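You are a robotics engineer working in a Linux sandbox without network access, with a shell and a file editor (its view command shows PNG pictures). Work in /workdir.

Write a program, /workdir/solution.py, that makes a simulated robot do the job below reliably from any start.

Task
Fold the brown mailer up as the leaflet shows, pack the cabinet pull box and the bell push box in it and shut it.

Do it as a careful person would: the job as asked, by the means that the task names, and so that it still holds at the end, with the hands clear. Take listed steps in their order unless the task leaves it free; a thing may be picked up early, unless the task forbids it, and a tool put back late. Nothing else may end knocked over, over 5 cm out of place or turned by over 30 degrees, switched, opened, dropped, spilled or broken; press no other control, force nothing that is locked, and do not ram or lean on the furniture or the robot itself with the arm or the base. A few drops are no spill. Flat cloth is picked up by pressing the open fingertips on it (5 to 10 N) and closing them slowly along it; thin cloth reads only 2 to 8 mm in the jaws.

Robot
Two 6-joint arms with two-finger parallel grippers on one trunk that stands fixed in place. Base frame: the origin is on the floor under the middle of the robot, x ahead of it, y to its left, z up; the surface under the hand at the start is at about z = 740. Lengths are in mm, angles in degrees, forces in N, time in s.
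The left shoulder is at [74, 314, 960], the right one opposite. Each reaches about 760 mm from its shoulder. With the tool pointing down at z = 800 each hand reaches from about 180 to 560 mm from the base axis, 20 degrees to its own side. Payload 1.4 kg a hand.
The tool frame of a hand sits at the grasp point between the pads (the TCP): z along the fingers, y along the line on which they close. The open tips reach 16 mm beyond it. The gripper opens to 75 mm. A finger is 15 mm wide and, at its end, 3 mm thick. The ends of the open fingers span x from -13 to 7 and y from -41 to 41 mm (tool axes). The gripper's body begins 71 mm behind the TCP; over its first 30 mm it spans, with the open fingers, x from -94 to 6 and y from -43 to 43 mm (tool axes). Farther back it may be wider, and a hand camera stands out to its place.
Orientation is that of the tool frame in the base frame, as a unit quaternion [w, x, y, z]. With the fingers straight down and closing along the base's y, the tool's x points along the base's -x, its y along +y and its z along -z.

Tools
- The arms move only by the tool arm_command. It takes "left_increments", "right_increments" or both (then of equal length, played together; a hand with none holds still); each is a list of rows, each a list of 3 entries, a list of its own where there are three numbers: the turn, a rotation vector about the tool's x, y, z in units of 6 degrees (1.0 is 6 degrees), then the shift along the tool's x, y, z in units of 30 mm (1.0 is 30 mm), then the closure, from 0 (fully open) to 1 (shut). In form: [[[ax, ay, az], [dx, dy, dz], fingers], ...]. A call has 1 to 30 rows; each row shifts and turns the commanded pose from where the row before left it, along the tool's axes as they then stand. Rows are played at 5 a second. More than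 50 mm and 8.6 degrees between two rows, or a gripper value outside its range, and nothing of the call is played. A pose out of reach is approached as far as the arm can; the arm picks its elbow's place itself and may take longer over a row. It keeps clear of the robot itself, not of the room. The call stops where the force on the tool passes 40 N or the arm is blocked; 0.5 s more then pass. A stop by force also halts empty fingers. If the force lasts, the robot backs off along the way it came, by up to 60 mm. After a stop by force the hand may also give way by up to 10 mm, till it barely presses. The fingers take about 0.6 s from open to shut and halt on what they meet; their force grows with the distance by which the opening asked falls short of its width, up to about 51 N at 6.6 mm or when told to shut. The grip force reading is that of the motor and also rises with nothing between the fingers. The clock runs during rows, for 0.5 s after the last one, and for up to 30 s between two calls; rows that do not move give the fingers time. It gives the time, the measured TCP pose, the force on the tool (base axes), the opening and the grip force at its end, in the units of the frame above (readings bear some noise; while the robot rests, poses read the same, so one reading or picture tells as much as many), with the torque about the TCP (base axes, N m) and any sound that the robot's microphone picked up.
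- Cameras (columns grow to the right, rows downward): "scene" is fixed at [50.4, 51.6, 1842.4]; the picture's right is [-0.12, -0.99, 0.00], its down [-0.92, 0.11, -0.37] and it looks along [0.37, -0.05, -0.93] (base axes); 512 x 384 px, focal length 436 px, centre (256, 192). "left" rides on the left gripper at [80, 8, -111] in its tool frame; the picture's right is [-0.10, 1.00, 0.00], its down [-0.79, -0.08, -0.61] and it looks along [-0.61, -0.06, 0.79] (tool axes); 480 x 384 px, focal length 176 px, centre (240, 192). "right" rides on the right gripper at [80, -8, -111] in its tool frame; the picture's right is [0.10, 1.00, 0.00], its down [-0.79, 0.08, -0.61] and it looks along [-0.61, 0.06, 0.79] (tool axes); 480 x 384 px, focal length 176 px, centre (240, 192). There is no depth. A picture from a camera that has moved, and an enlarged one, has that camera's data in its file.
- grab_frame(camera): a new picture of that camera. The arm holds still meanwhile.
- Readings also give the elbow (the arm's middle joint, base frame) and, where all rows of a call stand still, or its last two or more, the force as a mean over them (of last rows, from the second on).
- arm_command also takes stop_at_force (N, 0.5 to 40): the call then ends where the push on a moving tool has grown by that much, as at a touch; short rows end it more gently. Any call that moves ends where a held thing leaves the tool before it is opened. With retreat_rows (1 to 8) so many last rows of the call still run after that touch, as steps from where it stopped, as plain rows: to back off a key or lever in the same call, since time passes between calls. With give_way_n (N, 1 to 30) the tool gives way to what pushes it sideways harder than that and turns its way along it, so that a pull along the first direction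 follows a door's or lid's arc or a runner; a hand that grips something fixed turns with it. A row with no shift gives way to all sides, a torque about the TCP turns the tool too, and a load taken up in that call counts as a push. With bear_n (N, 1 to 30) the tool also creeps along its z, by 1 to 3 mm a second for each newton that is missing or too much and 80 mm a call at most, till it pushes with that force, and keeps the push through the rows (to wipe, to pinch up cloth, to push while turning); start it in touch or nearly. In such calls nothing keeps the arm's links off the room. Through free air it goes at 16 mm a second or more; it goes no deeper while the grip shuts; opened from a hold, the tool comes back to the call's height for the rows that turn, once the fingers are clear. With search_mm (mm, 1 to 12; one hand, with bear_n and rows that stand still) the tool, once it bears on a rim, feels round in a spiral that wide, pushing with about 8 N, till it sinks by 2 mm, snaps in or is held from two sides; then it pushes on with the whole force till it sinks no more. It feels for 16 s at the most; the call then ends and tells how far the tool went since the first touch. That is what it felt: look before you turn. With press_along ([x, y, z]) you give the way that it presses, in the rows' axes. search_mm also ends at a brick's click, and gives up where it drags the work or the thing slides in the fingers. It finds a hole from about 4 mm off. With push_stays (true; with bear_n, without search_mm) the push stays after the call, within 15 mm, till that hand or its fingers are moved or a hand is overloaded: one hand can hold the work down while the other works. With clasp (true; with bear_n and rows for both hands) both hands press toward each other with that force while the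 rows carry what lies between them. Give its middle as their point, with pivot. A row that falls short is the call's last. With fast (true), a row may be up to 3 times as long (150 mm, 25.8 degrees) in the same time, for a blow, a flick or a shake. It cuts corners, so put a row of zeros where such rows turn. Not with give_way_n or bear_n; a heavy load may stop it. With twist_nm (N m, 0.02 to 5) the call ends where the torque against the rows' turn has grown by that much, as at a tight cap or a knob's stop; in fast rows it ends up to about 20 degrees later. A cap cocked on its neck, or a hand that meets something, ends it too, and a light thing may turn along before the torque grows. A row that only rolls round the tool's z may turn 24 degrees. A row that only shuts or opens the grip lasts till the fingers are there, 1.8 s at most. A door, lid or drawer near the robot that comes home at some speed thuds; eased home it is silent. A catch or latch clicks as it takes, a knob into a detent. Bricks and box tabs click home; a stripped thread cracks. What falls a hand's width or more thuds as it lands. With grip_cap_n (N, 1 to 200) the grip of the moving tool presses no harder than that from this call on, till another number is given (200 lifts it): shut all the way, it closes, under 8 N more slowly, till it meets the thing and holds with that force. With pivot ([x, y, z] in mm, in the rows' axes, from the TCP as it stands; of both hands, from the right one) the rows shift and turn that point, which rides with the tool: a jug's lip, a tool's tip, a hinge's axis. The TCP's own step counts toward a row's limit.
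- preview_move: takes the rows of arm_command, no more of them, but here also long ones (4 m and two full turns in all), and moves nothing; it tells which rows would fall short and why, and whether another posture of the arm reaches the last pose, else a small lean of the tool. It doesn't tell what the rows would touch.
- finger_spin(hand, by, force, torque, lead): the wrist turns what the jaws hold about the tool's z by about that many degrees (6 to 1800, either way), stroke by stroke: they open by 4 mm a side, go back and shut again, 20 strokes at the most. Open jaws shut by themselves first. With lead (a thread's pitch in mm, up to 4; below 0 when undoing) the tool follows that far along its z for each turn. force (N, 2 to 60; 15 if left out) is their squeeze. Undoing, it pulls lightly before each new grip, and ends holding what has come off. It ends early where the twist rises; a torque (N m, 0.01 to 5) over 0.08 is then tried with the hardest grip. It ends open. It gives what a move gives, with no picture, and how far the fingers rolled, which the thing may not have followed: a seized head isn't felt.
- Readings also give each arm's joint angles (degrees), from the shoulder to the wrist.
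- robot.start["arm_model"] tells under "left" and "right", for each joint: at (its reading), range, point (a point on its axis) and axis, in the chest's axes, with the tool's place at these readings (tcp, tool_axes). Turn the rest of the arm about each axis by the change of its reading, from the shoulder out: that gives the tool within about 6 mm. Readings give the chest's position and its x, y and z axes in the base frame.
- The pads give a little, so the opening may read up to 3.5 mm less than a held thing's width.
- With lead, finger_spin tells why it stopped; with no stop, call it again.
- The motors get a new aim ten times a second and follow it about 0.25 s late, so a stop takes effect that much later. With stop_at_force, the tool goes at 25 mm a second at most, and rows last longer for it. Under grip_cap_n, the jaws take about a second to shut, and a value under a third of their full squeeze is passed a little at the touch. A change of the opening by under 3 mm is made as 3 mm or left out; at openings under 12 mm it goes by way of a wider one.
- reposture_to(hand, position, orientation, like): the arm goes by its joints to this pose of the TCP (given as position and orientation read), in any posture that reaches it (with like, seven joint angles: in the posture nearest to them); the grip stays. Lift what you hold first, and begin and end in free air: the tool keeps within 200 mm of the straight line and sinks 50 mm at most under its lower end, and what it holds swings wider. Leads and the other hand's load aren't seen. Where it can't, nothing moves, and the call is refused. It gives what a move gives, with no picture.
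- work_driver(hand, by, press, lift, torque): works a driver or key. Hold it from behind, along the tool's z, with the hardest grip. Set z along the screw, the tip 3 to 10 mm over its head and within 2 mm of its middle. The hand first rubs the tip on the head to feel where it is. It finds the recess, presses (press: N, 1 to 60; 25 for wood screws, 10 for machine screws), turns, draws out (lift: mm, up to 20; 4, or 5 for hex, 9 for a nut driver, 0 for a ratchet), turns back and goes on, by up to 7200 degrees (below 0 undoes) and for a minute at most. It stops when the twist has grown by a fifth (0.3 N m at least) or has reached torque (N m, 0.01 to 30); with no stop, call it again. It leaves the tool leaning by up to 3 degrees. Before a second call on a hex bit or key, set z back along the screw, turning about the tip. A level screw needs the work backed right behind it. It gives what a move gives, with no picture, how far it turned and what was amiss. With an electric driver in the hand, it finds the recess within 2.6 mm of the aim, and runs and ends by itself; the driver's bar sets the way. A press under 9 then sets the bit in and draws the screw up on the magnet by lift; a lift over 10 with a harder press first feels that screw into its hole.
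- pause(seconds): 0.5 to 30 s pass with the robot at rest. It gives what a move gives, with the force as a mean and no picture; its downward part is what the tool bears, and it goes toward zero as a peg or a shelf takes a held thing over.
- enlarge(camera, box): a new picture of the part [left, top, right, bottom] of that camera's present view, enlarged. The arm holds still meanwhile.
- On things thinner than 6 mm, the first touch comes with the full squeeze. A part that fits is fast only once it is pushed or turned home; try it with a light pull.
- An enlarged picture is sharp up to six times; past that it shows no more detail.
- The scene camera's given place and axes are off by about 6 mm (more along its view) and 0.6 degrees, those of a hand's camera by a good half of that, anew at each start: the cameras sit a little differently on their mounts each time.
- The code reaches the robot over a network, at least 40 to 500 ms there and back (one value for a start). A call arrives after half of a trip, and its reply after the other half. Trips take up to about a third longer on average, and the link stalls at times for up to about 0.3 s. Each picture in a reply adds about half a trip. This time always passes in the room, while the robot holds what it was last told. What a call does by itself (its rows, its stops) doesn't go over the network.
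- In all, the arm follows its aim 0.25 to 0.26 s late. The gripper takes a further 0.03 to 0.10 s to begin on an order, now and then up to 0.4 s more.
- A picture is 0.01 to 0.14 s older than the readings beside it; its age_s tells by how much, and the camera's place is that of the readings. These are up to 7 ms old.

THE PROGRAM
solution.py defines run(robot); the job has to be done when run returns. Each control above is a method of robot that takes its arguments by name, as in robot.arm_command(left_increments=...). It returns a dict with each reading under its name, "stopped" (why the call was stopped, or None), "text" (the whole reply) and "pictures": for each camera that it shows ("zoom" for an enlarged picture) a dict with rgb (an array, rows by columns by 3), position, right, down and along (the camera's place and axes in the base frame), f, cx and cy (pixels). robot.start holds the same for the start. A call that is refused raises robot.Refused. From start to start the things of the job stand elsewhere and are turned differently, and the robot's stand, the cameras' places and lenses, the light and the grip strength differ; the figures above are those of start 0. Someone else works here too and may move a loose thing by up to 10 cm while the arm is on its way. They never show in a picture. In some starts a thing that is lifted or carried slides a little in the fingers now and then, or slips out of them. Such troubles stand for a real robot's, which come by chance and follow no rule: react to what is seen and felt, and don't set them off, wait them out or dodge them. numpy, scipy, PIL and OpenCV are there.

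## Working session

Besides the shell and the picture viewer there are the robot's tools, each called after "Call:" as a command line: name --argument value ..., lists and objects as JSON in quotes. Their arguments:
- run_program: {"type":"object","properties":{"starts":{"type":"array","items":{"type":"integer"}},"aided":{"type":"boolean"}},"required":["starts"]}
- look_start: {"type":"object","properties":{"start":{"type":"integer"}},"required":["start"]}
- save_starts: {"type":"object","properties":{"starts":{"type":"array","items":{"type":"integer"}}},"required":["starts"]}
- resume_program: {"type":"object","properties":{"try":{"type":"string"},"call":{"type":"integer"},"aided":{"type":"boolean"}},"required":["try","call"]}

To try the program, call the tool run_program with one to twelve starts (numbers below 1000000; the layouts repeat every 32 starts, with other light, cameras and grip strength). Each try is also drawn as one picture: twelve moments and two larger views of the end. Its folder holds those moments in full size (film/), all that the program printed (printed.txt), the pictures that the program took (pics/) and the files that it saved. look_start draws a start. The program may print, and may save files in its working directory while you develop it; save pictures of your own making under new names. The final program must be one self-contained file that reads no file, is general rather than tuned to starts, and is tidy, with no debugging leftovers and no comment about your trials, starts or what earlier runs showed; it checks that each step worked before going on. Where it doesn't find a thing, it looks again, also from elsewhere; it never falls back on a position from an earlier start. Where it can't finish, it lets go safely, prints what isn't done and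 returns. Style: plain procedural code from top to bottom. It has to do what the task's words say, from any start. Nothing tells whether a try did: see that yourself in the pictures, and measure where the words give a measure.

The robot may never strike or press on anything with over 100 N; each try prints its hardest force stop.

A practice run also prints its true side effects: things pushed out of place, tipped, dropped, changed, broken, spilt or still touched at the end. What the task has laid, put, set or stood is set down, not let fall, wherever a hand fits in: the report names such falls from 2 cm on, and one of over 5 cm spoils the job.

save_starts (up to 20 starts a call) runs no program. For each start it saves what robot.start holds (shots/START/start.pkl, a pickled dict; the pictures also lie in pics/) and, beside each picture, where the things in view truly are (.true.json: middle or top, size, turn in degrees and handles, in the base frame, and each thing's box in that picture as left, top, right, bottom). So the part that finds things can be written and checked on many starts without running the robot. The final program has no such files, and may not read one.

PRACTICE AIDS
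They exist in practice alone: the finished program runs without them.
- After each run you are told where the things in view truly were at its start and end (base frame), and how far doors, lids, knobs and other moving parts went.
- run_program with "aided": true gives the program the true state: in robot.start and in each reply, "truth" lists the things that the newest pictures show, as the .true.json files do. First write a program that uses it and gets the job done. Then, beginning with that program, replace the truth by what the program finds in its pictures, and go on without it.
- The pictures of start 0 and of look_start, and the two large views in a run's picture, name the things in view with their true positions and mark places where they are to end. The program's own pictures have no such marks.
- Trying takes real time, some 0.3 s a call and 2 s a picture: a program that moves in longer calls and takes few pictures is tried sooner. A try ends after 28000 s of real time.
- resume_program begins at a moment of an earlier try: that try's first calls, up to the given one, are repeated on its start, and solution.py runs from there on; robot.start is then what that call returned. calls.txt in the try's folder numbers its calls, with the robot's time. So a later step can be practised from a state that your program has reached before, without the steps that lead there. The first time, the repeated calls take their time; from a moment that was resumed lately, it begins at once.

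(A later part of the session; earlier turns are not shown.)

```bash
cd /workdir && cat dev/sight.py
```

```text
# ---------------------------------------------------------------- pictures
table_colour = {}


def camera_pose(view, offset=None, mount=None):
    """True pose of the camera that took a view, by the arm's calibration."""
    hand = view['camera']
    if hand not in HANDS:
        return view['given']
    q = view['joints'] + joint_error(hand, view['joints'], offset)
    return forward(hand, q)[0] @ view['mount'] @ twist(arms[hand]['mount'] if mount is None else mount)


def to_pixels(view, points):
    q = apply(inv(view['pose']), points)
    return q[..., :2] / np.maximum(q[..., 2:], 1e-3) * view['f'] + view['centre']


def sample(image, uv):
    uv = np.clip(uv, -9, 999).astype(np.float32)
    return cv2.remap(image, uv.reshape(len(uv), -1, 2), None, cv2.INTER_LINEAR).reshape(uv.shape[:-1] + image.shape[2:])


def tints(rgb, grey):
    """Red against blue, green against both and brightness, all measured against the table's grey."""
    r, g, b = np.moveaxis((rgb + 4) / (grey + 4), -1, 0)
    return (r - b) / (r + g + b), (g - (r + b) / 2) / (r + g + b), (r + g + b) / 3


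def make_view(camera, pic):
    """A picture with its camera's pose and, for each colour, a map: 1 that colour, -1 another, 0 hidden."""
    view = dict(camera=camera, given=given_pose(pic), f=pic['f'], centre=np.array([pic['cx'], pic['cy']]) - 0.5)
    if camera in HANDS:
        view.update(joints=read_joints(camera), mount=inv(read_pose(camera)) @ view['given'])
    view['pose'] = camera_pose(view)
    rgb = cv2.GaussianBlur(pic['rgb'].astype(np.float32), (0, 0), 0.8)
    rows, columns = rgb.shape[:2]
    eye, coarse = view['pose'][:3, 3], grid(range(2, rows, 4), range(2, columns, 4))
    rays = np.c_[(coarse[:, ::-1] - view['centre']) / view['f'], np.ones(len(coarse))] @ view['pose'][:3, :3].T
    rays /= np.linalg.norm(rays, axis=1, keepdims=True)
    balls = np.vstack([arm_balls(h, read_joints(h) + arms[h]['offset'], last[h + '_finger_gap']) for h in HANDS]) - [*eye, 0]
    far, radius = np.linalg.norm(balls[:, :3], axis=1), np.maximum(balls[:, 3] + 4, 11)
    hidden = (rays @ balls[:, :3].T > np.sqrt(np.maximum(far ** 2 - radius ** 2, 0)))[:, far > radius + 35].any(1)
    ground = eye + rays * (eye[2] - TABLE) / np.maximum(-rays[:, 2:], 1e-3)
    table = rgb[2::4, 2::4].reshape(-1, 3)[~hidden & (np.abs(ground[:, :2] - [500, 0]) < [270, 620]).all(1)]
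    grey = table_colour.get(camera, np.full(3, 120, np.float32))
    for spread in (0.08, 0.05):
        warm, green, light = tints(table, grey)
        plain = (np.abs(warm) < spread) & (np.abs(green) < spread) & (light > 0.35)
        if plain.sum() > 200:
            grey = table_colour[camera] = np.median(table[plain], 0)
    warm, green, light = tints(rgb, grey)
    ramp = lambda value, low, high: np.clip((value - low) / (high - low), 0, 1)
    clear = cv2.resize(np.float32(~hidden).reshape(-1, len(range(2, columns, 4))), (columns, rows))
    red, teal = ramp(-green, 0.04, 0.1) * ramp(warm, 0.08, 0.16), ramp(-warm, 0.06, 0.14)
    card = ramp(warm, 0.05, 0.13) * (1 - red)
    plain = (1 - np.maximum(card, np.maximum(red, teal))) * ramp(light, 0.3, 0.45)
    paper = ramp(light, 1.12, 1.3)
    filled = lambda share: cv2.morphologyEx(share, cv2.MORPH_CLOSE, np.ones((9, 9)))
    view.update(card=(card - plain) * clear, paper=plain * (2 * paper - 1) * clear,
                red=(filled(red) - (1 - filled(red)) * (card + plain * (1 - paper))) * clear,
                teal=(filled(teal) - (1 - filled(teal)) * (card + plain * (1 - paper))) * clear,
                layers=np.dstack([card, warm * light, np.log(light + 0.08), clear]))
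    return view


def take(camera, around=None):
    """A new view; a hand camera's is enlarged to what lies around the given points."""
    if around is None:
        return make_view(camera, picture(camera))
    eye = dict(pose=tool_pose(camera) @ arms[camera]['camera'], f=robot.start['pictures'][camera]['f'], centre=[240, 192])
    uv = np.clip(to_pixels(eye, around), 0, [480, 384])
    half = np.array([5, 4]) * int(np.clip((np.ptp(uv, axis=0) / [10, 8]).max() + 5, 16, 48))
    middle = np.clip((uv.min(0) + uv.max(0)) // 2, half, [480, 384] - half)
    return make_view(camera, picture(camera, [int(v) for v in (*middle - half, *middle + half)]))


# ---------------------------------------------------------------- finding things
def best_pose(views, colour, points, T, reach, turn, step, signs=1, doubt=1.0):
    """The pose near T at which most of a thing's points show its colour, and that share (-1 to 1)."""
    spin = np.degrees(step / np.hypot(*points[:, :2].T).max()) * 1.4
    while True:
        span = lambda limit, by: np.arange(-int(limit / by), int(limit / by) + 1) * by
        shifts, turns = grid(span(reach, step), span(reach, step), [0]), span(turn, spin)
        score = np.zeros((len(turns), len(shifts)))
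        for view in views:
            blur = 0.5 * step * view['f'] / np.linalg.norm(view['pose'][:3, 3] - T[:3, 3])
            image = cv2.GaussianBlur(np.maximum(view[colour], -doubt), (0, 0), max(blur, 1))
            for k, yaw in enumerate(turns):
                spots = np.float32(apply(nudged(T, 0, 0, yaw), points) + shifts[:, None])
                score[k] += (sample(image, to_pixels(view, spots)) * signs).mean(1)
        k, j = np.unravel_index(score.argmax(), score.shape)
        T = nudged(T, *shifts[j, :2], turns[k])
        if step < 1.5:
            return T, score.max() / len(views)
        reach, turn, step, spin = 1.5 * step, 1.5 * spin, step / 2.5, spin / 2.5


def best_outline(views, M, reach, turn, step):
    """The pose near M at which the mailer's outline covers the most card and the least table."""
    outlines = [apply(F, np.pad(PANELS[name][3], ((0, 0), (0, 1)))) for name, F in panel_frames(folds).items()]
    corners, ends = np.vstack(outlines), np.cumsum([len(outline) for outline in outlines])[:-1]
    cards = [cv2.resize(view['card'], None, fx=1 / 6, fy=1 / 6, interpolation=cv2.INTER_AREA) for view in views]

    def score(T):
        total = 0
        for view, card in zip(views, cards):
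            mask = np.zeros(card.shape, np.uint8)
            for polygon in np.split(np.int32(np.clip(to_pixels(view, apply(T, corners)) / 6 - 0.42, -500, 500) * 16), ends):
                cv2.fillPoly(mask, [polygon], 1, shift=4)
            total += card[mask > 0].sum() / view['f'] ** 2
        return total
    span = lambda limit, by: np.arange(-int(limit / by), int(limit / by) + 1) * by
    best = [M]
    while step > 2:
        steps = grid(span(reach, step), span(reach, step), span(turn, step / 2))
        best = sorted((nudged(T, *d) for T in best for d in steps), key=score)[-4:]
        reach, turn, step = step / 2, step / 4, step / 2
    return best[-1]


def visible_edges(view, poses):
    """The edge points of the mailer that a view should show, with their pixels and outward normals there."""
    eye = view['pose'][:3, 3]
    P = placed(poses, RIM_PANEL, RIM_AT)
    out = placed(poses, RIM_PANEL, RIM_AT + RIM_OUT) - P
    normal = poses[RIM_PANEL, :3, 2]
    inner = first_hit(poses, eye, P - 2.5 * out)[0]
    beyond, far = first_hit(poses, eye, P + 3.5 * out)
    flush = (np.abs((normal * poses[beyond, :3, 2]).sum(1)) > 0.85) & (np.abs(far - 1) < 0.02)
    side = np.sign(((eye - P) * normal).sum(1) * ((P - eye) * out).sum(1))
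    P = P + (side * CARD / 2 * (beyond < 0))[:, None] * normal
    uv = to_pixels(view, P)
    keep = (inner == RIM_PANEL) & ~flush & (np.abs(uv - [240, 192]) < [236, 188]).all(1)
    P, uv, out = P[keep], uv[keep], out[keep]
    along = to_pixels(view, P + np.cross(normal[keep], out)) - uv
    scale = view['f'] / apply(inv(view['pose']), P)[:, 2]
    length = np.linalg.norm(along, axis=1) + 1e-9
    across = along[:, ::-1] * [1, -1] / length[:, None]
    across *= np.sign(((to_pixels(view, P + out) - uv) * across).sum(1))[:, None]
    return dict(P=P, uv=uv, across=across, scale=scale, panel=RIM_PANEL[keep], outer=beyond[keep] < 0,
                weight=np.minimum(length / scale, 1))


def match_edges(view, poses, reach):
    """Adds how far out (mm) the picture's edge lies from each expected one, and how plain it is (0 to 1)."""
    edges = visible_edges(view, poses)
    if not len(edges['P']):
        return dict(edges, off=np.zeros(0), strength=np.zeros(0))
    pace = np.maximum(0.75, reach * edges['scale'] / 20)[:, None]
    count = int(np.ceil((reach * edges['scale'] / pace[:, 0]).max())) + 3
    steps = np.arange(-count, count + 1) * pace
    card, warmth, light, clear = np.moveaxis(sample(view['layers'], edges['uv'][:, None] + steps[..., None] * edges['across'][:, None]), -1, 0)
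    drop = lambda a, by: a[:, 3 - by:a.shape[1] - 3 - by] - a[:, 3 + by:a.shape[1] - 3 + by]
    outer = edges['outer'][:, None]
    strength = np.clip(np.where(outer, 1.3 * drop(card, 3), np.abs(drop(light, 2)) / 0.25), 0, 1) * (clear[:, 3:-3] > 0.9)
    slope = np.where(outer, np.maximum(drop(warmth, 1), 0), np.abs(drop(light, 1))) ** 2 + 1e-9
    off = steps[:, 3:-3] / edges['scale'][:, None]
    best = (strength * np.exp(-(off / reach) ** 2)).argmax(1)
    near = slope * (np.abs(np.arange(off.shape[1]) - best[:, None]) <= 3)
    edges['weight'] = edges['weight'] * (clear[:, count] > 0.9)
    return dict(edges, off=(near * off).sum(1) / near.sum(1), strength=strength[np.arange(len(best)), best])


def agreement(views, M, angles, reach=4.0):
    """For each panel, its expected edges that the views bear out less those that they don't, and all of them."""
    poses, total = panel_poses(M, angles), np.zeros((2, len(PANELS)))
    for view in views:
        e = match_edges(view, poses, reach)
        weight = e['weight'] * np.where(e['outer'], 1, 0.6)
        met = 1.4 * e['strength'] * np.exp(-(e['off'] / reach) ** 2) - 0.4
        total += [np.bincount(e['panel'], w, len(PANELS)) for w in (weight * met, weight)]
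    return total


def fit_edges(views, M, angles, spread, reaches):
    """Pulls the mailer's pose (3), its folds and each view's camera (6) onto the edges, each as loosely as its spread."""
    views, x = [dict(view, told=view['pose']) for view in views], np.zeros(len(spread))
    first = 3 + len(HINGES)
    for reach in (*reaches, None):
        now, bent = nudged(M, *x[:3]), {name: angles.get(name, 0.0) + d for name, d in zip(HINGES, x[3:])}
        for k, view in enumerate(views):
            view['pose'] = view['told'] @ twist(x[first + 6 * k:first + 6 * k + 6])
        if reach is None:
            return now, bent, views, information
        poses, slopes, offs, weights = panel_poses(now, bent), [], [], []
        for k, view in enumerate(views):
            e = match_edges(view, poses, reach)
            q = apply(inv(view['pose']), e['P'])
            n = np.c_[e['across'], -(e['across'] * q[:, :2]).sum(1) / q[:, 2]]
            N = n @ view['pose'][:3, :3].T
            lever = lambda point, axis: np.radians((np.cross(axis, e['P'] - point) * N).sum(1))
            J = np.zeros((len(q), len(x)))
            J[:, :3] = np.c_[N[:, :2], lever(now[:3, 3], UP)]
            for j, (name, F) in enumerate(zip(HINGES, poses[1:])):
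                J[:, 3 + j] = lever(apply(F, PANELS[name][1]), F[:3, :3] @ PANELS[name][2]) * CARRIES[e['panel'], j]
            J[:, first + 6 * k:first + 6 * k + 6] = -np.c_[n, np.radians(np.cross(q, n))]
            slopes.append(J), offs.append(e['off'])
            weights.append(e['weight'] * e['strength'] ** 2 * np.where(e['outer'], 1, 0.3))
        J, off, weight = np.vstack(slopes), np.concatenate(offs), np.concatenate(weights)
        step = np.zeros(len(x))
        for width in (1, 0.5, 0.3, 0.2, 0.2):
            w = weight / (1 + ((off - J @ step) / max(0.8, width * reach)) ** 2) / 2
            information = J.T @ (J * w[:, None]) + np.diag(spread ** -2.0)
            step = np.linalg.solve(information, J.T @ (w * off) - x / spread ** 2)
        x = x + step


FOLD_RANGE = {'front': (-4, 150), 'back': (-4, 150), 'lid': (-12, 100), 'flap': (-4, 120), 'ear': (-60, 176),
              'wing': (-42, 176), 'outer': (-4, 100), 'top': (-4, 120), 'inner': (-4, 120)}


def refine(views, M, angles, reaches):
    play = [0.4 if name in fast else 8 if name in loose and abs(angles[name]) > 3 else 1.5 for name in HINGES]
    spread = np.r_[20, 20, 10, play, [1, 1, 1, 0.2, 0.2, 0.2] * len(views)]
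    return fit_edges(views, M, angles, spread, reaches)[:3]


def fit_mailer(views, M, angles):
    """The pose and folds that suit the views best, with the edges they explain; folds that don't suit are sought anew."""
    M, angles, fitted = refine(views, M, angles, (12, 8, 5, 4))
    for _ in range(3):
        changed, (met, expected) = False, agreement(fitted, M, angles)
        for k, name in enumerate(HINGES, 1):
            if name in loose and met[k] < 0.6 * expected[k] + 2:
                tried = np.arange(*FOLD_RANGE[name.split()[-1]], 3.0 if name in ('back', 'lid') else 5.0)
                scores = [agreement(fitted, M, {**angles, name: a}, 5)[0].sum() for a in (*tried, angles[name])]
                if max(scores) > scores[-1] + 4:
                    angles[name], changed = tried[np.argmax(scores)], True
                    met, expected = agreement(fitted, M, angles)
        if not changed:
            break
        M, angles, fitted = refine(views, M, angles, (8, 5, 4, 3))
    met, expected = agreement(fitted, M, angles).sum(1)
    return met, met / max(expected, 60), M, angles


def around(M, margin=45):
    """Points that frame the mailer with room to spare."""
    points = np.vstack([surface(folds, 40), surface({name: a / 2 for name, a in folds.items() if a < 80} | {
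        name: a for name, a in folds.items() if a >= 80}, 40)])
    return (apply(M, points)[:, None] + margin * np.vstack([np.eye(3), -np.eye(3)[:2]])).reshape(-1, 3)


def look_pose(hand, heading=145, height=245):
    x, y = np.clip(apply(world['M'], surface(folds).mean(0))[:2], [380, -80], [520, 200])
    return at(hand, slant(heading, 63, 0), [*-160 * rot(UP, heading)[:2, 0], height], frame=table_pose(x, y, -90))


def look(hands=HANDS):
    """Finds the mailer's pose and folds anew from two views by the cameras of the free hands."""
    for heading, margin in ((145, 45), (160, 200), (125, 120), (145, 400), (130, 120)):
        views = []
        for turn in (0, 35)[:3 - len(hands)]:
            swing({hand: look_pose(hand, heading + turn) for hand in hands}, grip=0, rest=2)
            views += [take(hand, around(world['M'], margin)) for hand in hands]
        best = fit_mailer(views, world['M'], folds)
        if best[1] < 0.75:
            M = best_outline(views, world['M'], *((280, 180, 40) if margin > 300 else (150, 45, 30)))
            best = max(best, fit_mailer(views, M, folds), key=lambda fit: fit[0])
        compare(best, views)
        if best[1] > 0.5:
            world['M'] = best[2]
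            folds.update({name: angle for name, angle in best[3].items() if name not in fast})
            override()
            return views
        if margin > 100:
            world['M'] = M
    raise Unfinished("the mailer can't be made out")


def glance(hand):
    """Makes sure, from where the hand is, that the mailer has not been moved; a doubt that proved false isn't raised again."""
    if 'doubted' in world and apart(world.pop('doubted'), world['M'])[0] < 7:
        return
    views = [take(hand)]
    M, angles, fitted = refine(views, world['M'], folds, (8, 5, 4))
    met, expected = agreement(fitted, M, angles).sum(1)
    dbg(met < 0.5 * expected or apart(M, world['M'])[0] > 8, 'glance', hand, round(met), round(expected), np.round(apart(M, world['M']), 1))
    if expected > 25 and (met < 0.38 * expected or apart(M, world['M'])[0] > 12):
        world['doubted'] = world['M']
        raise Hitch('the mailer has been moved')


CALIBRATION = ((145, 63, 0, (130, -80, 245)), (90, 40, -90, (0, -90, 220)), (90, 60, 0, (-90, 0, 110)),
               (210, 40, 0, (0, 0, 110)), (180, 20, 45, (130, -90, 220)), (120, 40, 90, (130, -30, 110)),
               (120, 80, 90, (0, 0, 220)))


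def calibrate(count, enough):
    """Finds the arms' joint offsets and their cameras' mounts from views of the flat blank; true if enough of them agree."""
    views, frame = [], table_pose(*np.clip(apply(world['M'], [0, 55, 0])[:2], [390, -35], [420, 10]), -90)
    for hand in HANDS:
        for *turn, point in CALIBRATION[:count]:
            reach_for(hand, at(hand, slant(*turn), point, frame=frame), 0)
            views.append(take(hand))
    before = {hand: {part: arms[hand][part] for part in ('offset', 'mount')} for hand in HANDS}, world['M']
    if solve_calibration(views) >= enough:
        gauge()
        return True
    for hand in HANDS:
        arms[hand].update(before[0][hand])
    world['M'] = before[1]
    return False


def solve_calibration(views):
    """Fits both arms and the blank's place to the views; gives how many of them agree, for the hand with fewer."""
    spread = np.r_[[1e-3] * (3 + len(HINGES)), 30, 30, 30, 6, 6, 6]
    for reaches in ((50, 35, 22, 14, 9, 6, 4, 3), (14, 9, 6, 4, 3), (6, 4, 3)):
        M, sightings = world['M'], []
        for view in views:
            view['pose'] = camera_pose(view)
            _, _, fitted, information = fit_edges([view], M, {}, spread, reaches)
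            met, expected = agreement(fitted, M, {}).sum(1)
            if met > max(35, 0.6 * expected):
                doubt = 4 * np.linalg.inv(information[-6:, -6:]) + np.diag([0.7] * 3 + [0.15] * 3) ** 2
                sightings.append((view, inv(fitted[0]['pose']) @ M, np.linalg.inv(np.linalg.cholesky(doubt))))

        def misses(x):
            found = [x / np.r_[([2] * 6 + [3] * 3 + [0.3] * 3) * 2, 40, 40, 10]]
            for view, blank, weight in sightings:
                own_part = x[12 * HANDS.index(view['camera']):]
                D = blank @ inv(nudged(M, *x[24:])) @ camera_pose(view, own_part[:6], own_part[6:12])
                found.append(weight @ np.r_[D[:3, 3], rotvec(D[:3, :3])])
            return np.concatenate(found)
        x = np.r_[[*(v for hand in HANDS for v in (*arms[hand]['offset'], *arms[hand]['mount']))], 0, 0, 0]
        result = least_squares(misses, x, loss='soft_l1', f_scale=2.0, max_nfev=25)
        for hand, part in zip(HANDS, (result.x[:12], result.x[12:24])):
            arms[hand].update(offset=part[:6], mount=part[6:])
        world['M'] = nudged(M, *result.x[24:])
    worst = np.sqrt((result.fun[27:].reshape(-1, 6) ** 2).mean(1))
    counts = [sum(view['camera'] == hand and bool(miss < 3) for (view, _, _), miss in zip(sightings, worst)) for hand in HANDS]
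    dbg(True, 'calibration', counts, worst.round(1), [arms[h]['offset'] for h in HANDS])
    return min(counts)


def survey():
    """Wide views of the table from the scene camera and from both hands."""
    swing({hand: rest_pose(hand) for hand in HANDS}, grip=0, rest=2)
    views = [take(camera) for camera in ('scene', *HANDS)]
    swing({hand: at(hand, slant(85, 68, 0), [270, -40, 250], frame=table_pose(420, 0, -90)) for hand in HANDS}, rest=2)
    return views + [take(hand) for hand in HANDS]


ITEMS = {'cabinet pull box': ('teal', np.array([70, 22.5, 10.5])), 'bell push box': ('red', np.array([45, 25, 10.0]))}


def fit_item(views, name, T, reach):
    """True if the views show the box within reach of T; its place is then noted."""
    colour, half = ITEMS[name]
    points = grid(np.linspace(-1, 1, 15), np.linspace(-1, 1, 7), [-0.6, 1]) * half
    T = best_pose(views, colour, points, T, reach, 90, min(20, reach / 8), doubt=0.0)[0]
    T, score = best_pose(views, colour, points, T, 12, 10, 3)
    dbg(score < 0.6, 'item', name, T[:3, 3].round(), round(score, 2), len(views))
    if score * len(views) > 0.45:
        things[name] = (T, half)
    return score * len(views) > 0.45


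def find_item(name, views=None):
    for views in (views, None, None):
        if fit_item(views or survey() + look(), name, table_pose(480, 0, 0, TABLE + 10), 620):
            return
    raise Unfinished(f"the {name} can't be found")


def find_leaflet(views):
    """Notes the leaflet's stand, found by its pale foot and face against the table before it."""
    face = [(x, -90 + 0.57 * z, z) for x, z in grid(range(-200, 201, 25), (5, 20, 120, 250))]
    foot = [(x, y, 0) for x, y in grid((-200, -180), range(-85, 86, 17))]
    before = [(x, y, 0) for x, y in grid(range(-200, 201, 25), (-105, -120))] + [(-225, y, 0) for y in range(-120, 61, 12)]
    signs = np.r_[np.ones(len(face + foot)), -2 * np.ones(len(before))]
    T, score = best_pose(views, 'paper', np.array(face + foot + before), table_pose(700, -330, -90, TABLE), 180, 35, 15, signs)
    dbg(True, 'leaflet', T[:2, 3].round(), round(yaw_of(T)), round(score, 2))
    things.update(foot=(T, np.array([210, 97, 3])), face=(T @ twist([0, -20, 133, -29.5, 0, 0]), np.array([210, 4, 153])))


def take_stock():
    """Calibrates the arms on the blank and finds all the things on the table."""
    for count, enough in ((4, 3), (7, 3), (7, 2)):
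        views = survey()
        world['M'], score = best_pose(views, 'card', surface({}), table_pose(430, 60, 0), 320, 180, 24)
        find_leaflet(views[:1])
        if score > 0.15 and calibrate(count, enough):
            break
    else:
        raise Unfinished("the flat mailer can't be made out")
    views = survey()[1:]
    find_leaflet(views)
    views += look()
    for name in ITEMS:
        find_item(name, views)
```

```bash
cd /workdir && ls runs | tail -15; grep -n "roll the right" runs/058_start72/trace.txt | head; awk '/roll the right side in @488/,/roll the right side in @574/' runs/058_start72/trace.txt | cut -c1-220
```

```text
057_start56
057_start62
057_start63
058_start66
058_start69
058_start70
058_start72
058_start73
058_start76
058_start81
058_start83
058_start88
058_start91
058_start94
058_start95
151:[roll the right side in @488 t=906 cpu=37]
169:[roll the right side in @543 t=992 cpu=47]
182:[roll the right side in @574 t=1053 cpu=57]
198:[roll the right side in @623 t=1149 cpu=69]
214:[roll the right side in @671 t=1237 cpu=80]
226:[roll the right side in @709 t=1303 cpu=82]
239:[roll the right side in @742 t=1361 cpu=89]
251:UNFINISHED roll the right side in
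[roll the right side in @488 t=906 cpu=37]
    . pinch r tip=55,-64,42 err=-0,-0,1 F=0,-1,3 g=3 428,-6,742,-91,0 back=59 front=87.6 LBE=96 LFE=99 LO=32 RBE=96 RFE=98 RO=31
    . lean r tip=59,-62,42 err=4,1,-0 F=-1,-2,14 g=3 439,41,742,-108,0 back=60 front=86.9 LBE=96 LFE=99 LO=31 RBE=96 RFE=98 RO=30
look #89 0.76 435,51,-107 back=60 front=87.0 LBE=98 LFE=98 LI=3 LO=31 LW=-3 RBE=96 RFE=98 RO=30
    . pinch l tip=-91,45,47 err=-1,1,2 F=-4,2,1 g=2 439,41,742,-108,0 back=60 front=86.7 LBE=98 LFE=99 LO=31 RBE=95 RFE=98
    . upright l tip=-96,18,27 err=-1,-5,-2 F=-4,2,18 g=2 439,41,742,-108,0 back=91.1 front=86.7 LFE=99 LO=31 RBE=95 RFE=98
    . roll [36.  2.  2.] r tip=192,-20,78 err=-2,2,6 F=1,-2,-4 g=31 439,41,742,-108,0 back=91.2 front=86.7 LFE=99 LO=31 RFE=98 RO=42
    . roll [62.  4.  3.] r tip=148,-20,112 err=-3,2,6 F=-1,-2,-4 g=49 439,41,742,-109,0 back=91.3 LFE=99 LO=31 RFE=98 RI=3 RO=65 RT=4
    . roll [80.  5.  4.] r tip=111,-21,119 err=-3,1,6 F=-2,-3,2 g=64 438,42,742,-109,0 LFE=99 LO=31 RBE=95 RFE=98 RI=5 RO=81 RT=6
    . roll [90. 14.  9.] r tip=84,-27,104 err=-0,-5,-6 F=-2,-4,3 g=73 434,48,741,-113,0 LBE=96 LFE=99 LO=31 RBE=95 RFE=98 RI=9 RT=9 RW=-4
    . roll [90. 42.  8.] r tip=68,-26,93 err=2,-4,-6 F=-3,-6,7 g=73 434,48,741,-113,0 LBE=96 LFE=99 LO=31 RBE=95 RFE=98 RI=15 RT=31 RW=-4
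    . roll [90. 72.  8.] r tip=58,-25,75 err=3,-3,-3 F=-5,-6,6 g=73 434,48,741,-113,0 back=91.5 LBE=96 LFE=99 LO=31 RBE=95 RFE=98 RI=32 RT=50
    . roll [89. 97. 14.] r tip=54,-22,56 err=0,0,1 F=-1,-1,2 g=57 434,48,741,-113,0 back=91.4 LBE=96 LFE=99 LO=31 RBE=95 RFE=98 RI=57 RT=58
    . roll [88. 98. 38.] r tip=64,-22,37 err=4,-0,-1 F=-5,-3,3 g=45 434,48,741,-113,0 back=91.3 LBE=96 LFE=99 LO=31 RBE=96 RFE=96 RI=86 RT=63
  >> stopped in row 5 (right hand): the held thing left the tool; the commanded pose is now the measured one
  >> stopped in row 5 (left hand): the arm was blocked; the commanded pose is now the measured one
   HITCH stopped in row 5 (left hand): the arm was blocked; the commanded pose is now the measured one
look #92 0.69 429,59,-110 back=75 front=87.0 LBE=93 LFE=102 LO=30 LW=-3 RBE=87 RFE=173 RI=56 RO=49 RT=37  ## TRUE 432,48,741,-112,0 d=1 RFE:89
[roll the right side in @543 t=992 cpu=47]
    . pinch l tip=-93,33,39 err=-0,0,0 F=-4,3,1 g=2 433,48,742,-111,0 back=74 front=86.8 LFE=99 LO=30
    . upright l tip=-96,17,24 err=-1,-6,-5 F=-3,0,15 g=2 433,48,742,-111,0 back=91.0 front=86.8 LFE=99 LO=30
    . roll [54. 35. 45.] r tip=106,-17,110 err=-8,5,21 F=-2,-2,-4 g=42 433,48,742,-111,0 LFE=99 LO=30 RI=56 RO=72 RT=33
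    . roll [70 35 45] r tip=75,-16,118 err=-14,6,27 F=-0,-2,-2 g=48 433,48,742,-112,0 LFE=99 LO=30 RI=67 RO=66 RT=39
    . roll [88 35 45] r tip=43,-17,106 err=-19,5,23 F=-2,-3,-1 g=48 433,48,742,-112,0 LFE=99 LO=30 RI=73 RO=63 RT=41
    . roll [89. 97. 50.] r tip=36,-13,87 err=-32,9,53 F=-10,-6,22 g=41 433,48,741,-112,0 front=92.1 LFE=99 LO=30 RFE=142 RI=77 RO=71 RT=40
    . roll [88. 98. 50.] r tip=30,-13,81 err=-37,9,50 F=-6,-4,18 g=38 433,48,741,-112,0 front=92.1 LFE=99 LO=30 RFE=143 RI=76 RO=71 RT=40
    . roll [87. 97. 56.] r tip=30,-12,74 err=-39,10,46 F=-5,-2,17 g=34 433,48,741,-112,0 front=92.1 LFE=99 LO=30 RFE=142 RI=76 RO=72 RT=40
    . roll [87. 95. 68.] r tip=36,-12,69 err=-41,10,42 F=-4,-3,13 g=26 433,48,741,-112,0 front=92.0 LFE=99 LO=30 RFE=142 RI=76 RO=72 RT=40
    . squeeze r tip=59,-10,64 err=-36,8,51 F=-4,1,16 g=0 433,48,741,-112,0 front=92.0 LFE=99 LO=30 RFE=141 RI=76 RO=72 RT=40
   HITCH the right side won't close
look #95 0.68 396,25,-111 back=75 front=91.7 LBE=92 LFE=99 LO=30 LW=-4 RBE=80 RFE=99 RI=64 RO=50 RT=26
[roll the right side in @574 t=1053 cpu=57]
```

```bash
cd /workdir && for s in 94 83 69; do echo "== $s"; awk '/roll the right side in/,/squeeze/' runs/058_start$s/trace.txt | cut -c1-200 | head -22; done
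```

```text
== 94
[roll the right side in @530 t=964 cpu=40]
    . pinch l tip=-91,46,45 err=-1,-0,-1 F=-4,1,4 g=2 424,2,742,-91,0 back=57 front=87.6 LBE=98 LFE=94 LO=32 LW=-3 RBE=94 RFE=99
    . upright l tip=-95,17,24 err=0,-6,-5 F=1,-1,20 g=2 424,1,742,-92,0 back=88.9 front=87.9 LFE=94 LO=32 LW=-3 RBE=94 RFE=99
    . roll [38.  2.  2.] r tip=193,-19,78 err=0,3,4 F=4,-1,-4 g=31 423,1,742,-92,0 back=88.9 front=87.9 LFE=95 LO=32 LW=-3 RFE=99 RO=42
    . roll [62.  4.  3.] r tip=151,-22,108 err=0,0,3 F=4,-3,-3 g=49 423,1,742,-92,0 back=88.9 LFE=95 LO=32 LW=-3 RFE=99 RI=3 RO=65 RT=3
    . roll [80.  5.  4.] r tip=114,-22,116 err=-0,0,4 F=3,-2,-0 g=64 423,1,742,-92,0 LFE=95 LO=32 LW=-3 RBE=94 RFE=99 RI=4 RO=82 RT=5
    . roll [90. 14.  9.] r tip=84,-27,109 err=-1,-5,-1 F=0,-4,3 g=70 423,1,742,-92,0 LFE=95 LO=32 LW=-3 RBE=94 RFE=99 RI=12 RT=14
    . roll [90. 42.  8.] r tip=67,-27,96 err=1,-5,-3 F=-3,-3,4 g=74 423,1,741,-92,0 LFE=95 LO=32 LW=-3 RBE=94 RFE=99 RI=13 RT=39
    . roll [90. 72.  8.] r tip=56,-25,74 err=1,-3,-5 F=-4,-2,5 g=74 423,1,741,-92,0 front=88.0 LFE=95 LO=32 LW=-3 RBE=94 RFE=99 RI=13 RT=71
    . roll [89. 97. 14.] r tip=58,-22,55 err=4,-0,-1 F=-1,-0,1 g=58 423,1,741,-92,0 front=88.0 LFE=95 LO=32 LW=-3 RBE=94 RFE=99 RI=14 RT=95
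    . roll [88. 98. 38.] r tip=63,-20,40 err=3,2,2 F=-5,-2,4 g=44 423,1,741,-92,0 front=88.0 LFE=95 LO=32 LW=-3 RI=35 RT=98
    . roll [87. 97. 56.] r tip=70,-19,32 err=1,3,4 F=-4,-3,3 g=33 423,1,741,-92,0 front=88.0 LFE=95 LO=32 LW=-3 RI=50 RT=98
    . roll [87. 95. 68.] r tip=76,-20,30 err=-1,2,3 F=-6,-4,0 g=25 423,1,742,-92,0 front=88.0 LFE=95 LO=32 LW=-3 RI=60 RT=98
  >> heard: click, click
  >> stopped in row 5 (right hand): the held thing left the tool; the commanded pose is now the measured one
    . squeeze r tip=96,-13,17 err=1,5,4 F=1,1,-0 g=9 423,1,742,-92,0 back=88.7 LFE=95 LO=32 LW=-3 RI=99 RT=81
== 83
[roll the right side in @477 t=839 cpu=37]
    . pinch r tip=56,-65,41 err=1,-2,-1 F=-4,-2,1 g=2 427,-2,742,-91,0 back=58 front=88.0 LBE=94 LO=31 RBE=100 RFE=98 RO=31
    . lean r tip=60,-65,40 err=5,-1,-2 F=2,-1,16 g=2 432,45,742,-108,0 back=59 front=87.9 LBE=94 LO=31 RBE=100 RFE=98 RO=30
look #89 0.79 431,50,-107 back=59 front=86.9 LBE=95 LFE=93 LO=30 LW=-4 RBE=101 RFE=98 RO=31
    . pinch l tip=-90,42,42 err=1,-2,-3 F=6,-2,-0 g=2 432,45,742,-108,0 back=59 front=86.7 LBE=95 LO=30 LW=-3 RBE=100 RFE=98
    . upright l tip=-93,16,23 err=2,-7,-6 F=1,-1,18 g=2 429,44,744,-109,2 back=88.4 front=86.7 LFE=94 LO=30 LW=-3 RBE=100 RFE=98
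    . roll [37.  2.  2.] r tip=194,-25,78 err=-0,-3,6 F=-0,-2,-5 g=29 427,44,743,-109,2 back=88.4 front=86.8 LFE=94 LO=30 LW=-3 RFE=98 RO=41
    . roll [62.  4.  3.] r tip=151,-24,109 err=0,-2,4 F=-2,-2,-5 g=49 426,44,743,-110,1 back=88.4 LFE=94 LO=30 LW=-3 RFE=98 RI=3 RO=65 RT=4
    . roll [80.  5.  4.] r tip=113,-25,115 err=-1,-3,2 F=-3,-2,2 g=64 426,45,743,-110,1 LFE=94 LO=30 LW=-3 RBE=100 RFE=98 RI=4 RO=82 RT=5
    . roll [90. 14.  9.] r tip=85,-30,105 err=1,-8,-5 F=-4,-5,3 g=73 426,45,743,-110,1 LFE=94 LO=30 LW=-3 RBE=100 RFE=98 RI=12 RT=14
    . roll [90. 42.  8.] r tip=69,-29,92 err=2,-7,-7 F=-4,-3,4 g=73 426,45,743,-110,1 LFE=94 LO=30 LW=-3 RBE=100 RFE=98 RI=13 RT=43
    . roll [90. 72.  8.] r tip=60,-28,68 err=6,-6,-10 F=-2,-2,5 g=73 426,45,743,-110,1 back=88.4 LFE=94 LO=30 LW=-3 RBE=100 RFE=98 RI=12 RT=81
    . roll [89. 97. 14.] r tip=60,-27,50 err=6,-5,-5 F=-1,-1,2 g=58 426,45,743,-110,1 front=86.9 LFE=94 LO=30 LW=-3 RBE=100 RFE=97 RI=26
    . roll [88. 98. 38.] r tip=68,-26,32 err=8,-4,-6 F=-3,-1,3 g=45 425,45,742,-110,1 front=86.9 LFE=94 LO=30 LW=-3 RI=46 RT=98
    . roll [87. 97. 56.] r tip=72,-25,29 err=2,-3,0 F=-3,-3,3 g=34 425,45,742,-110,1 front=87.0 LFE=94 LO=30 LW=-3 RI=53 RT=98
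    . roll [87. 95. 68.] r tip=77,-26,27 err=-0,-4,0 F=-3,-5,1 g=24 425,46,742,-110,1 front=87.0 LFE=94 LO=30 LW=-3 RI=63 RT=98
  >> stopped in row 5 (right hand): the held thing left the tool; the commanded pose is now the measured one
    . squeeze r tip=96,-18,15 err=1,0,2 F=2,1,1 g=8 425,47,742,-109,0 back=87.8 LFE=94 LO=30 LW=-3 RI=108 RT=73
== 69
[roll the right side in @498 t=959 cpu=36]
    . pinch l tip=-89,48,46 err=-0,1,-0 F=4,-2,-0 g=2 417,5,742,-92,0 back=56 front=87.1 LBE=99 LFE=100 LO=32 LW=-3 RBE=97 RFE=100
    . upright l tip=-93,16,24 err=2,-7,-6 F=2,-0,19 g=2 417,3,743,-92,1 back=89.4 front=87.3 LFE=100 LO=32 LW=-3 RBE=97 RFE=100
    . roll [37.  2.  2.] r tip=191,-23,76 err=-3,-1,3 F=3,-2,-4 g=31 416,3,743,-92,1 back=89.4 front=87.4 LFE=100 LO=32 LW=-3 RFE=100 RO=41
    . roll [62.  4.  3.] r tip=149,-24,105 err=-2,-2,-1 F=3,-3,-4 g=49 416,3,743,-92,1 back=89.4 LFE=100 LO=32 LW=-3 RFE=100 RI=3 RO=64 RT=3
    . roll [80.  5.  4.] r tip=112,-25,113 err=-2,-3,-0 F=2,-3,1 g=64 416,3,743,-92,1 LFE=100 LO=32 LW=-3 RBE=97 RFE=100 RI=4 RO=82 RT=4
    . roll [90. 14.  9.] r tip=83,-29,107 err=-2,-7,-3 F=-2,-3,4 g=71 416,3,743,-92,1 LFE=100 LO=32 LW=-3 RBE=97 RFE=100 RI=12 RT=14
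    . roll [90. 42.  8.] r tip=66,-29,93 err=-0,-7,-5 F=-2,-4,5 g=74 415,3,742,-92,0 back=89.5 LFE=100 LO=32 LW=-3 RBE=97 RFE=100 RI=13 RT=41
    . roll [90. 72.  8.] r tip=57,-29,69 err=2,-7,-10 F=-4,-2,4 g=74 415,3,742,-92,0 front=87.5 LFE=100 LO=32 LW=-3 RBE=97 RFE=100 RI=12 RT=77
    . roll [89. 97. 14.] r tip=57,-26,50 err=3,-4,-5 F=-1,-0,0 g=58 415,3,741,-92,0 front=87.4 LFE=100 LO=32 LW=-3 RBE=97 RFE=99 RI=23
    . roll [88. 98. 38.] r tip=64,-24,34 err=4,-2,-4 F=-4,-2,3 g=45 415,3,741,-92,0 front=87.5 LFE=100 LO=32 LW=-3 RBE=94 RI=40 RT=98
    . roll [87. 97. 56.] r tip=70,-23,27 err=0,-1,-1 F=-5,-2,2 g=32 415,3,742,-92,0 front=87.5 LFE=100 LO=32 LW=-3 RI=53 RT=98
    . roll [87. 95. 68.] r tip=76,-24,25 err=-2,-2,-1 F=-5,-4,1 g=24 415,3,742,-92,0 front=87.5 LFE=100 LO=32 LW=-3 RI=63 RT=98
  >> stopped in row 5 (right hand): the held thing left the tool; the commanded pose is now the measured one
    . squeeze r tip=96,-17,14 err=1,1,1 F=1,1,0 g=9 416,4,742,-92,0 front=87.5 LFE=100 LO=32 LW=-3 RI=105 RT=76
```

```bash
cd /workdir && for d in runs/056_* runs/057_* runs/058_*; do echo -n "$d: "; grep -m1 "upright l.*g=[23] .*RO=" $d/trace.txt | grep -o "tip=[^ ]* err=[^ ]* F=[^ ]*\|back=[0-9.]*\|front=[0-9.]*" | tr '\n' ' '; grep -m1 "roll \[62" $d/trace.txt | grep -o "back=[0-9.]*" | tr '\n' ' '; echo -n " | "; grep -m1 "roll \[90. 72" $d/trace.txt | grep -o "back=[0-9.]*\|front=[0-9.]*\|RI=[0-9]*\|RT=[0-9]*" | tr '\n' ' '; echo -n " | ";  grep -m1 "roll \[88. 98" $d/trace.txt | grep -o "RI=[0-9]*\|RT=[0-9]*" | tr '\n' ' '; echo; done
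```

```text
runs/056_start1:  |  | 
runs/056_start19:  |  | 
runs/056_start2:  |  | 
runs/056_start30: tip=-97,18,23 err=-2,-5,-6 F=4,-1,16  |  | 
runs/057_start37: back=87.8  | back=88.2  | 
runs/057_start40: back=87.7  | back=87.7 RT=3  | 
runs/057_start44: back=87.9  | back=87.6 RI=11 RT=25  | RI=20 RT=97 
runs/057_start49: back=87.8  | back=87.9 RI=12 RT=26  | RI=25 
runs/057_start51:  |  | 
runs/057_start56: back=87.6  | back=88.1  | 
runs/057_start62: back=88.0  | back=88.3  | 
runs/057_start63: back=87.9  | back=87.9  | 
runs/058_start66:  |  | 
runs/058_start69: back=89.4  | front=87.5 RI=12 RT=77  | RI=40 RT=98 
runs/058_start70: back=87.5  | back=87.5 RI=12 RT=80  | RI=42 RT=98 
runs/058_start72: back=91.3  | back=91.5 RI=32 RT=50  | RI=86 RT=63 
runs/058_start73: back=87.0  | front=87.7 RI=12 RT=72  | RI=34 RT=98 
runs/058_start76: back=90.3  | front=86.8 RI=13 RT=72  | RI=39 RT=98 
runs/058_start81: tip=-93,16,24 err=2,-7,-5 F=3,-0,20 back=89.4 front=86.5 back=89.5  | back=89.6 front=87.0 RI=12 RT=76  | RI=35 RT=99 
runs/058_start83: back=88.4  | back=88.4 RI=12 RT=81  | RI=46 RT=98 
runs/058_start88:  |  | 
runs/058_start91: back=89.0  | front=87.9 RI=12 RT=73  | RI=39 RT=98 
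runs/058_start94: back=88.9  | front=88.0 RI=13 RT=71  | RI=35 RT=98 
runs/058_start95: back=88.7  | back=89.6 RI=13 RT=56  | RI=36 RT=98 
```

```bash
cd /workdir && for d in runs/058_*; do echo -n "$d: "; awk '/roll the left side in/,0' $d/trace.txt | grep -m1 "roll \[90. 72" | grep -o "back=[0-9.]*\|front=[0-9.]*\|LI=[0-9]*\|LT=[0-9]*" | tr '\n' ' '; echo -n " | "; awk '/roll the left side in/,0' $d/trace.txt | grep -m1 "roll \[88. 98"  | grep -o "LI=[0-9]*\|LT=[0-9]*" | tr '\n' ' '; echo; done
```

```text
runs/058_start66:  | 
runs/058_start69: front=88.0 LI=12 LT=78  | LI=42 LT=99 
runs/058_start70: front=87.8 LI=12 LT=76  | LI=44 LT=99 
runs/058_start72:  | 
runs/058_start73: front=88.1 LI=12 LT=75  | LI=38 LT=99 
runs/058_start76: front=88.1 LI=12 LT=79  | LI=45 LT=98 
runs/058_start81: back=89.2 front=88.1 LI=12 LT=79  | LI=44 LT=98 
runs/058_start83: front=88.0 LI=12 LT=78  | LI=40 LT=100 
runs/058_start88:  | 
runs/058_start91: front=88.1 LI=13 LT=70  | LI=43 LT=98 
runs/058_start94: back=88.7 front=88.4 LI=12 LT=75  | LI=37 LT=99 
runs/058_start95: front=88.5 LI=12 LT=74  | LI=38 LT=99 
```

```bash
cd /workdir && for d in runs/056_start19 runs/056_start30 runs/056_start1; do echo "== $d"; awk '/roll the right side in/,/squeeze|HITCH/' $d/trace.txt | cut -c1-190 | head -14; done
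```

```text
== runs/056_start19
[roll the right side in @504 t=953 cpu=76]
  >> head pan, tilt: [-4.4, 68.8]
  >> head pan, tilt: [-4.4, 68.8]
   glance right 194 297 [4.2 0.4]
  >> head pan, tilt: [-4.4, 68.8]
  >> head pan, tilt: [-4.4, 68.8]
  >> head pan, tilt: [-4.4, 68.8]
    . pinch r tip=55,-60,41 err=-0,0,-1 F=1,1,4 g=2 433,2,742,-91,0 back=57 LBE=96 LFE=100 LO=32 RBE=99 RFE=97 RO=31
  >> head pan, tilt: [-4.4, 68.8]
  >> head pan, tilt: [-4.4, 68.8]
  >> head pan, tilt: [-4.4, 68.8]
  >> head pan, tilt: [-4.4, 68.8]
  >> head pan, tilt: [-4.4, 68.8]
look #89 0.76 431,52,-106 back=58 front=93 LBE=97 LFE=99 LO=32 LW=-5 RBE=100 RFE=97 RO=31
== runs/056_start30
[roll the right side in @444 t=920 cpu=58]
    . pinch l tip=-89,41,43 err=-0,-1,-1 F=-0,1,0 g=2 423,4,742,-89,0 back=63 LBE=99 LFE=94 LO=33 LW=-4 RBE=98 RFE=100 RO=33
    . upright l tip=-97,18,23 err=-2,-5,-6 F=4,-1,16 g=2 422,3,743,-89,1 LFE=94 LO=33 LW=-4 RBE=98 RFE=100 RO=33
    . roll [39.0, 2.0, 2.0] r tip=186,-26,78 err=-6,-4,2 F=3,-2,-3 g=31 421,3,742,-89,0 LFE=94 LO=33 LW=-4 RBE=98 RFE=100 RO=43
    . roll [62.0, 4.0, 3.0] r tip=148,-26,106 err=-3,-4,0 F=3,-3,-3 g=49 421,3,742,-89,0 LFE=94 LO=33 LW=-4 RBE=98 RFE=100 RO=65 RT=3
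    . roll [80.0, 5.0, 4.0] r tip=111,-26,113 err=-3,-4,1 F=4,-2,-2 g=64 421,3,742,-89,0 LFE=94 LO=33 LW=-4 RBE=98 RFE=100 RI=4 RO=83 RT=4
    . roll [90.0, 14.0, 9.0] r tip=81,-31,105 err=-4,-9,-4 F=-0,-4,4 g=73 421,3,742,-89,0 LFE=94 LO=33 LW=-4 RBE=98 RFE=100 RI=13 RT=16
    . roll [90.0, 42.0, 8.0] r tip=65,-31,93 err=-2,-9,-6 F=0,-2,4 g=73 421,4,742,-89,0 LFE=94 LO=33 LW=-4 RBE=98 RFE=100 RI=13 RT=43
    . roll [90.0, 72.0, 8.0] r tip=55,-29,74 err=0,-7,-5 F=-5,-2,5 g=73 421,4,741,-89,0 LFE=94 LO=33 LW=-4 RBE=98 RFE=100 RI=18 RT=66
    . roll [89.0, 97.0, 14.0] r tip=57,-23,50 err=3,-1,-5 F=-0,0,-0 g=57 421,4,741,-89,0 LFE=94 LO=33 LW=-4 RBE=98 RFE=100 RI=49 RT=71
    . roll [88.0, 98.0, 38.0] r tip=63,-23,34 err=3,-1,-3 F=-4,-1,3 g=45 421,4,741,-89,0 LFE=94 LO=33 LW=-4 RBE=97 RFE=99 RI=71 RT=72
    . roll [87.0, 97.0, 56.0] r tip=68,-23,28 err=-1,-1,0 F=-4,-1,2 g=34 421,4,741,-89,0 LFE=94 LO=33 LW=-4 RBE=95 RFE=96 RI=80 RT=72
    . roll [87.0, 95.0, 68.0] r tip=73,-23,26 err=-4,-1,0 F=-4,-3,1 g=24 421,4,742,-89,0 LFE=94 LO=33 LW=-4 RT=72
    . squeeze r tip=94,-17,12 err=-1,1,-1 F=3,4,1 g=8 421,5,741,-89,0 LFE=94 LO=33 LW=-4 RI=111 RT=69
== runs/056_start1
[roll the right side in @442 t=935 cpu=56]
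    . pinch l tip=-91,45,43 err=-1,-1,-3 F=5,-3,0 g=2 429,19,742,-88,0 back=56 LBE=97 LFE=95 LO=32 LW=-4 RBE=99 RFE=100
    . upright l tip=-95,17,25 err=-0,-6,-5 F=5,-1,14 g=2 427,18,744,-88,1 LFE=95 LO=32 LW=-4 RBE=99 RFE=100
    . roll [39.0, 2.0, 2.0] r tip=187,-23,79 err=-4,-1,3 F=4,-2,-3 g=31 426,18,743,-89,1 LFE=95 LO=32 LW=-4 RFE=100 RO=43
    . roll [62.0, 4.0, 3.0] r tip=147,-25,104 err=-4,-3,-1 F=4,-2,-3 g=49 425,18,743,-89,1 LFE=95 LO=32 LW=-4 RFE=100 RO=66 RT=3
    . roll [80.0, 5.0, 4.0] r tip=109,-26,113 err=-5,-4,0 F=4,-2,-2 g=64 425,18,743,-89,1 LFE=95 LO=32 LW=-4 RBE=99 RFE=100 RI=3 RO=84 RT=4
    . roll [90.0, 14.0, 9.0] r tip=81,-29,106 err=-3,-7,-4 F=0,-4,5 g=70 425,18,743,-89,1 LFE=95 LO=32 LW=-4 RBE=99 RFE=100 RI=13 RT=17
    . roll [90.0, 42.0, 8.0] r tip=65,-30,92 err=-1,-8,-7 F=-2,-3,5 g=74 424,18,742,-89,0 LFE=95 LO=32 LW=-4 RBE=99 RFE=100 RI=13 RT=44
    . roll [90.0, 72.0, 8.0] r tip=54,-27,70 err=-0,-5,-9 F=-4,-1,5 g=74 424,18,742,-89,0 LFE=95 LO=32 LW=-4 RBE=99 RFE=100 RI=12 RT=77
    . roll [89.0, 97.0, 14.0] r tip=56,-25,52 err=2,-3,-3 F=-0,0,0 g=57 424,19,742,-88,0 LFE=95 LO=32 LW=-4 RBE=99 RFE=100 RI=19
    . roll [88.0, 98.0, 38.0] r tip=62,-23,35 err=2,-1,-3 F=-4,-2,3 g=45 424,19,742,-88,0 LFE=95 LO=32 LW=-4 RI=38 RT=98
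    . roll [87.0, 97.0, 56.0] r tip=69,-23,29 err=0,-1,0 F=-4,-3,3 g=33 424,19,742,-88,0 LFE=95 LO=32 LW=-4 RI=52 RT=98
    . roll [87.0, 95.0, 68.0] r tip=75,-23,26 err=-2,-1,-0 F=-6,-5,1 g=25 424,19,742,-88,0 LFE=95 LO=32 LW=-4 RI=62 RT=98
    . squeeze r tip=95,-17,16 err=0,1,3 F=3,3,2 g=8 424,21,741,-88,0 LFE=95 LO=32 LW=-4 RI=110 RT=70
```

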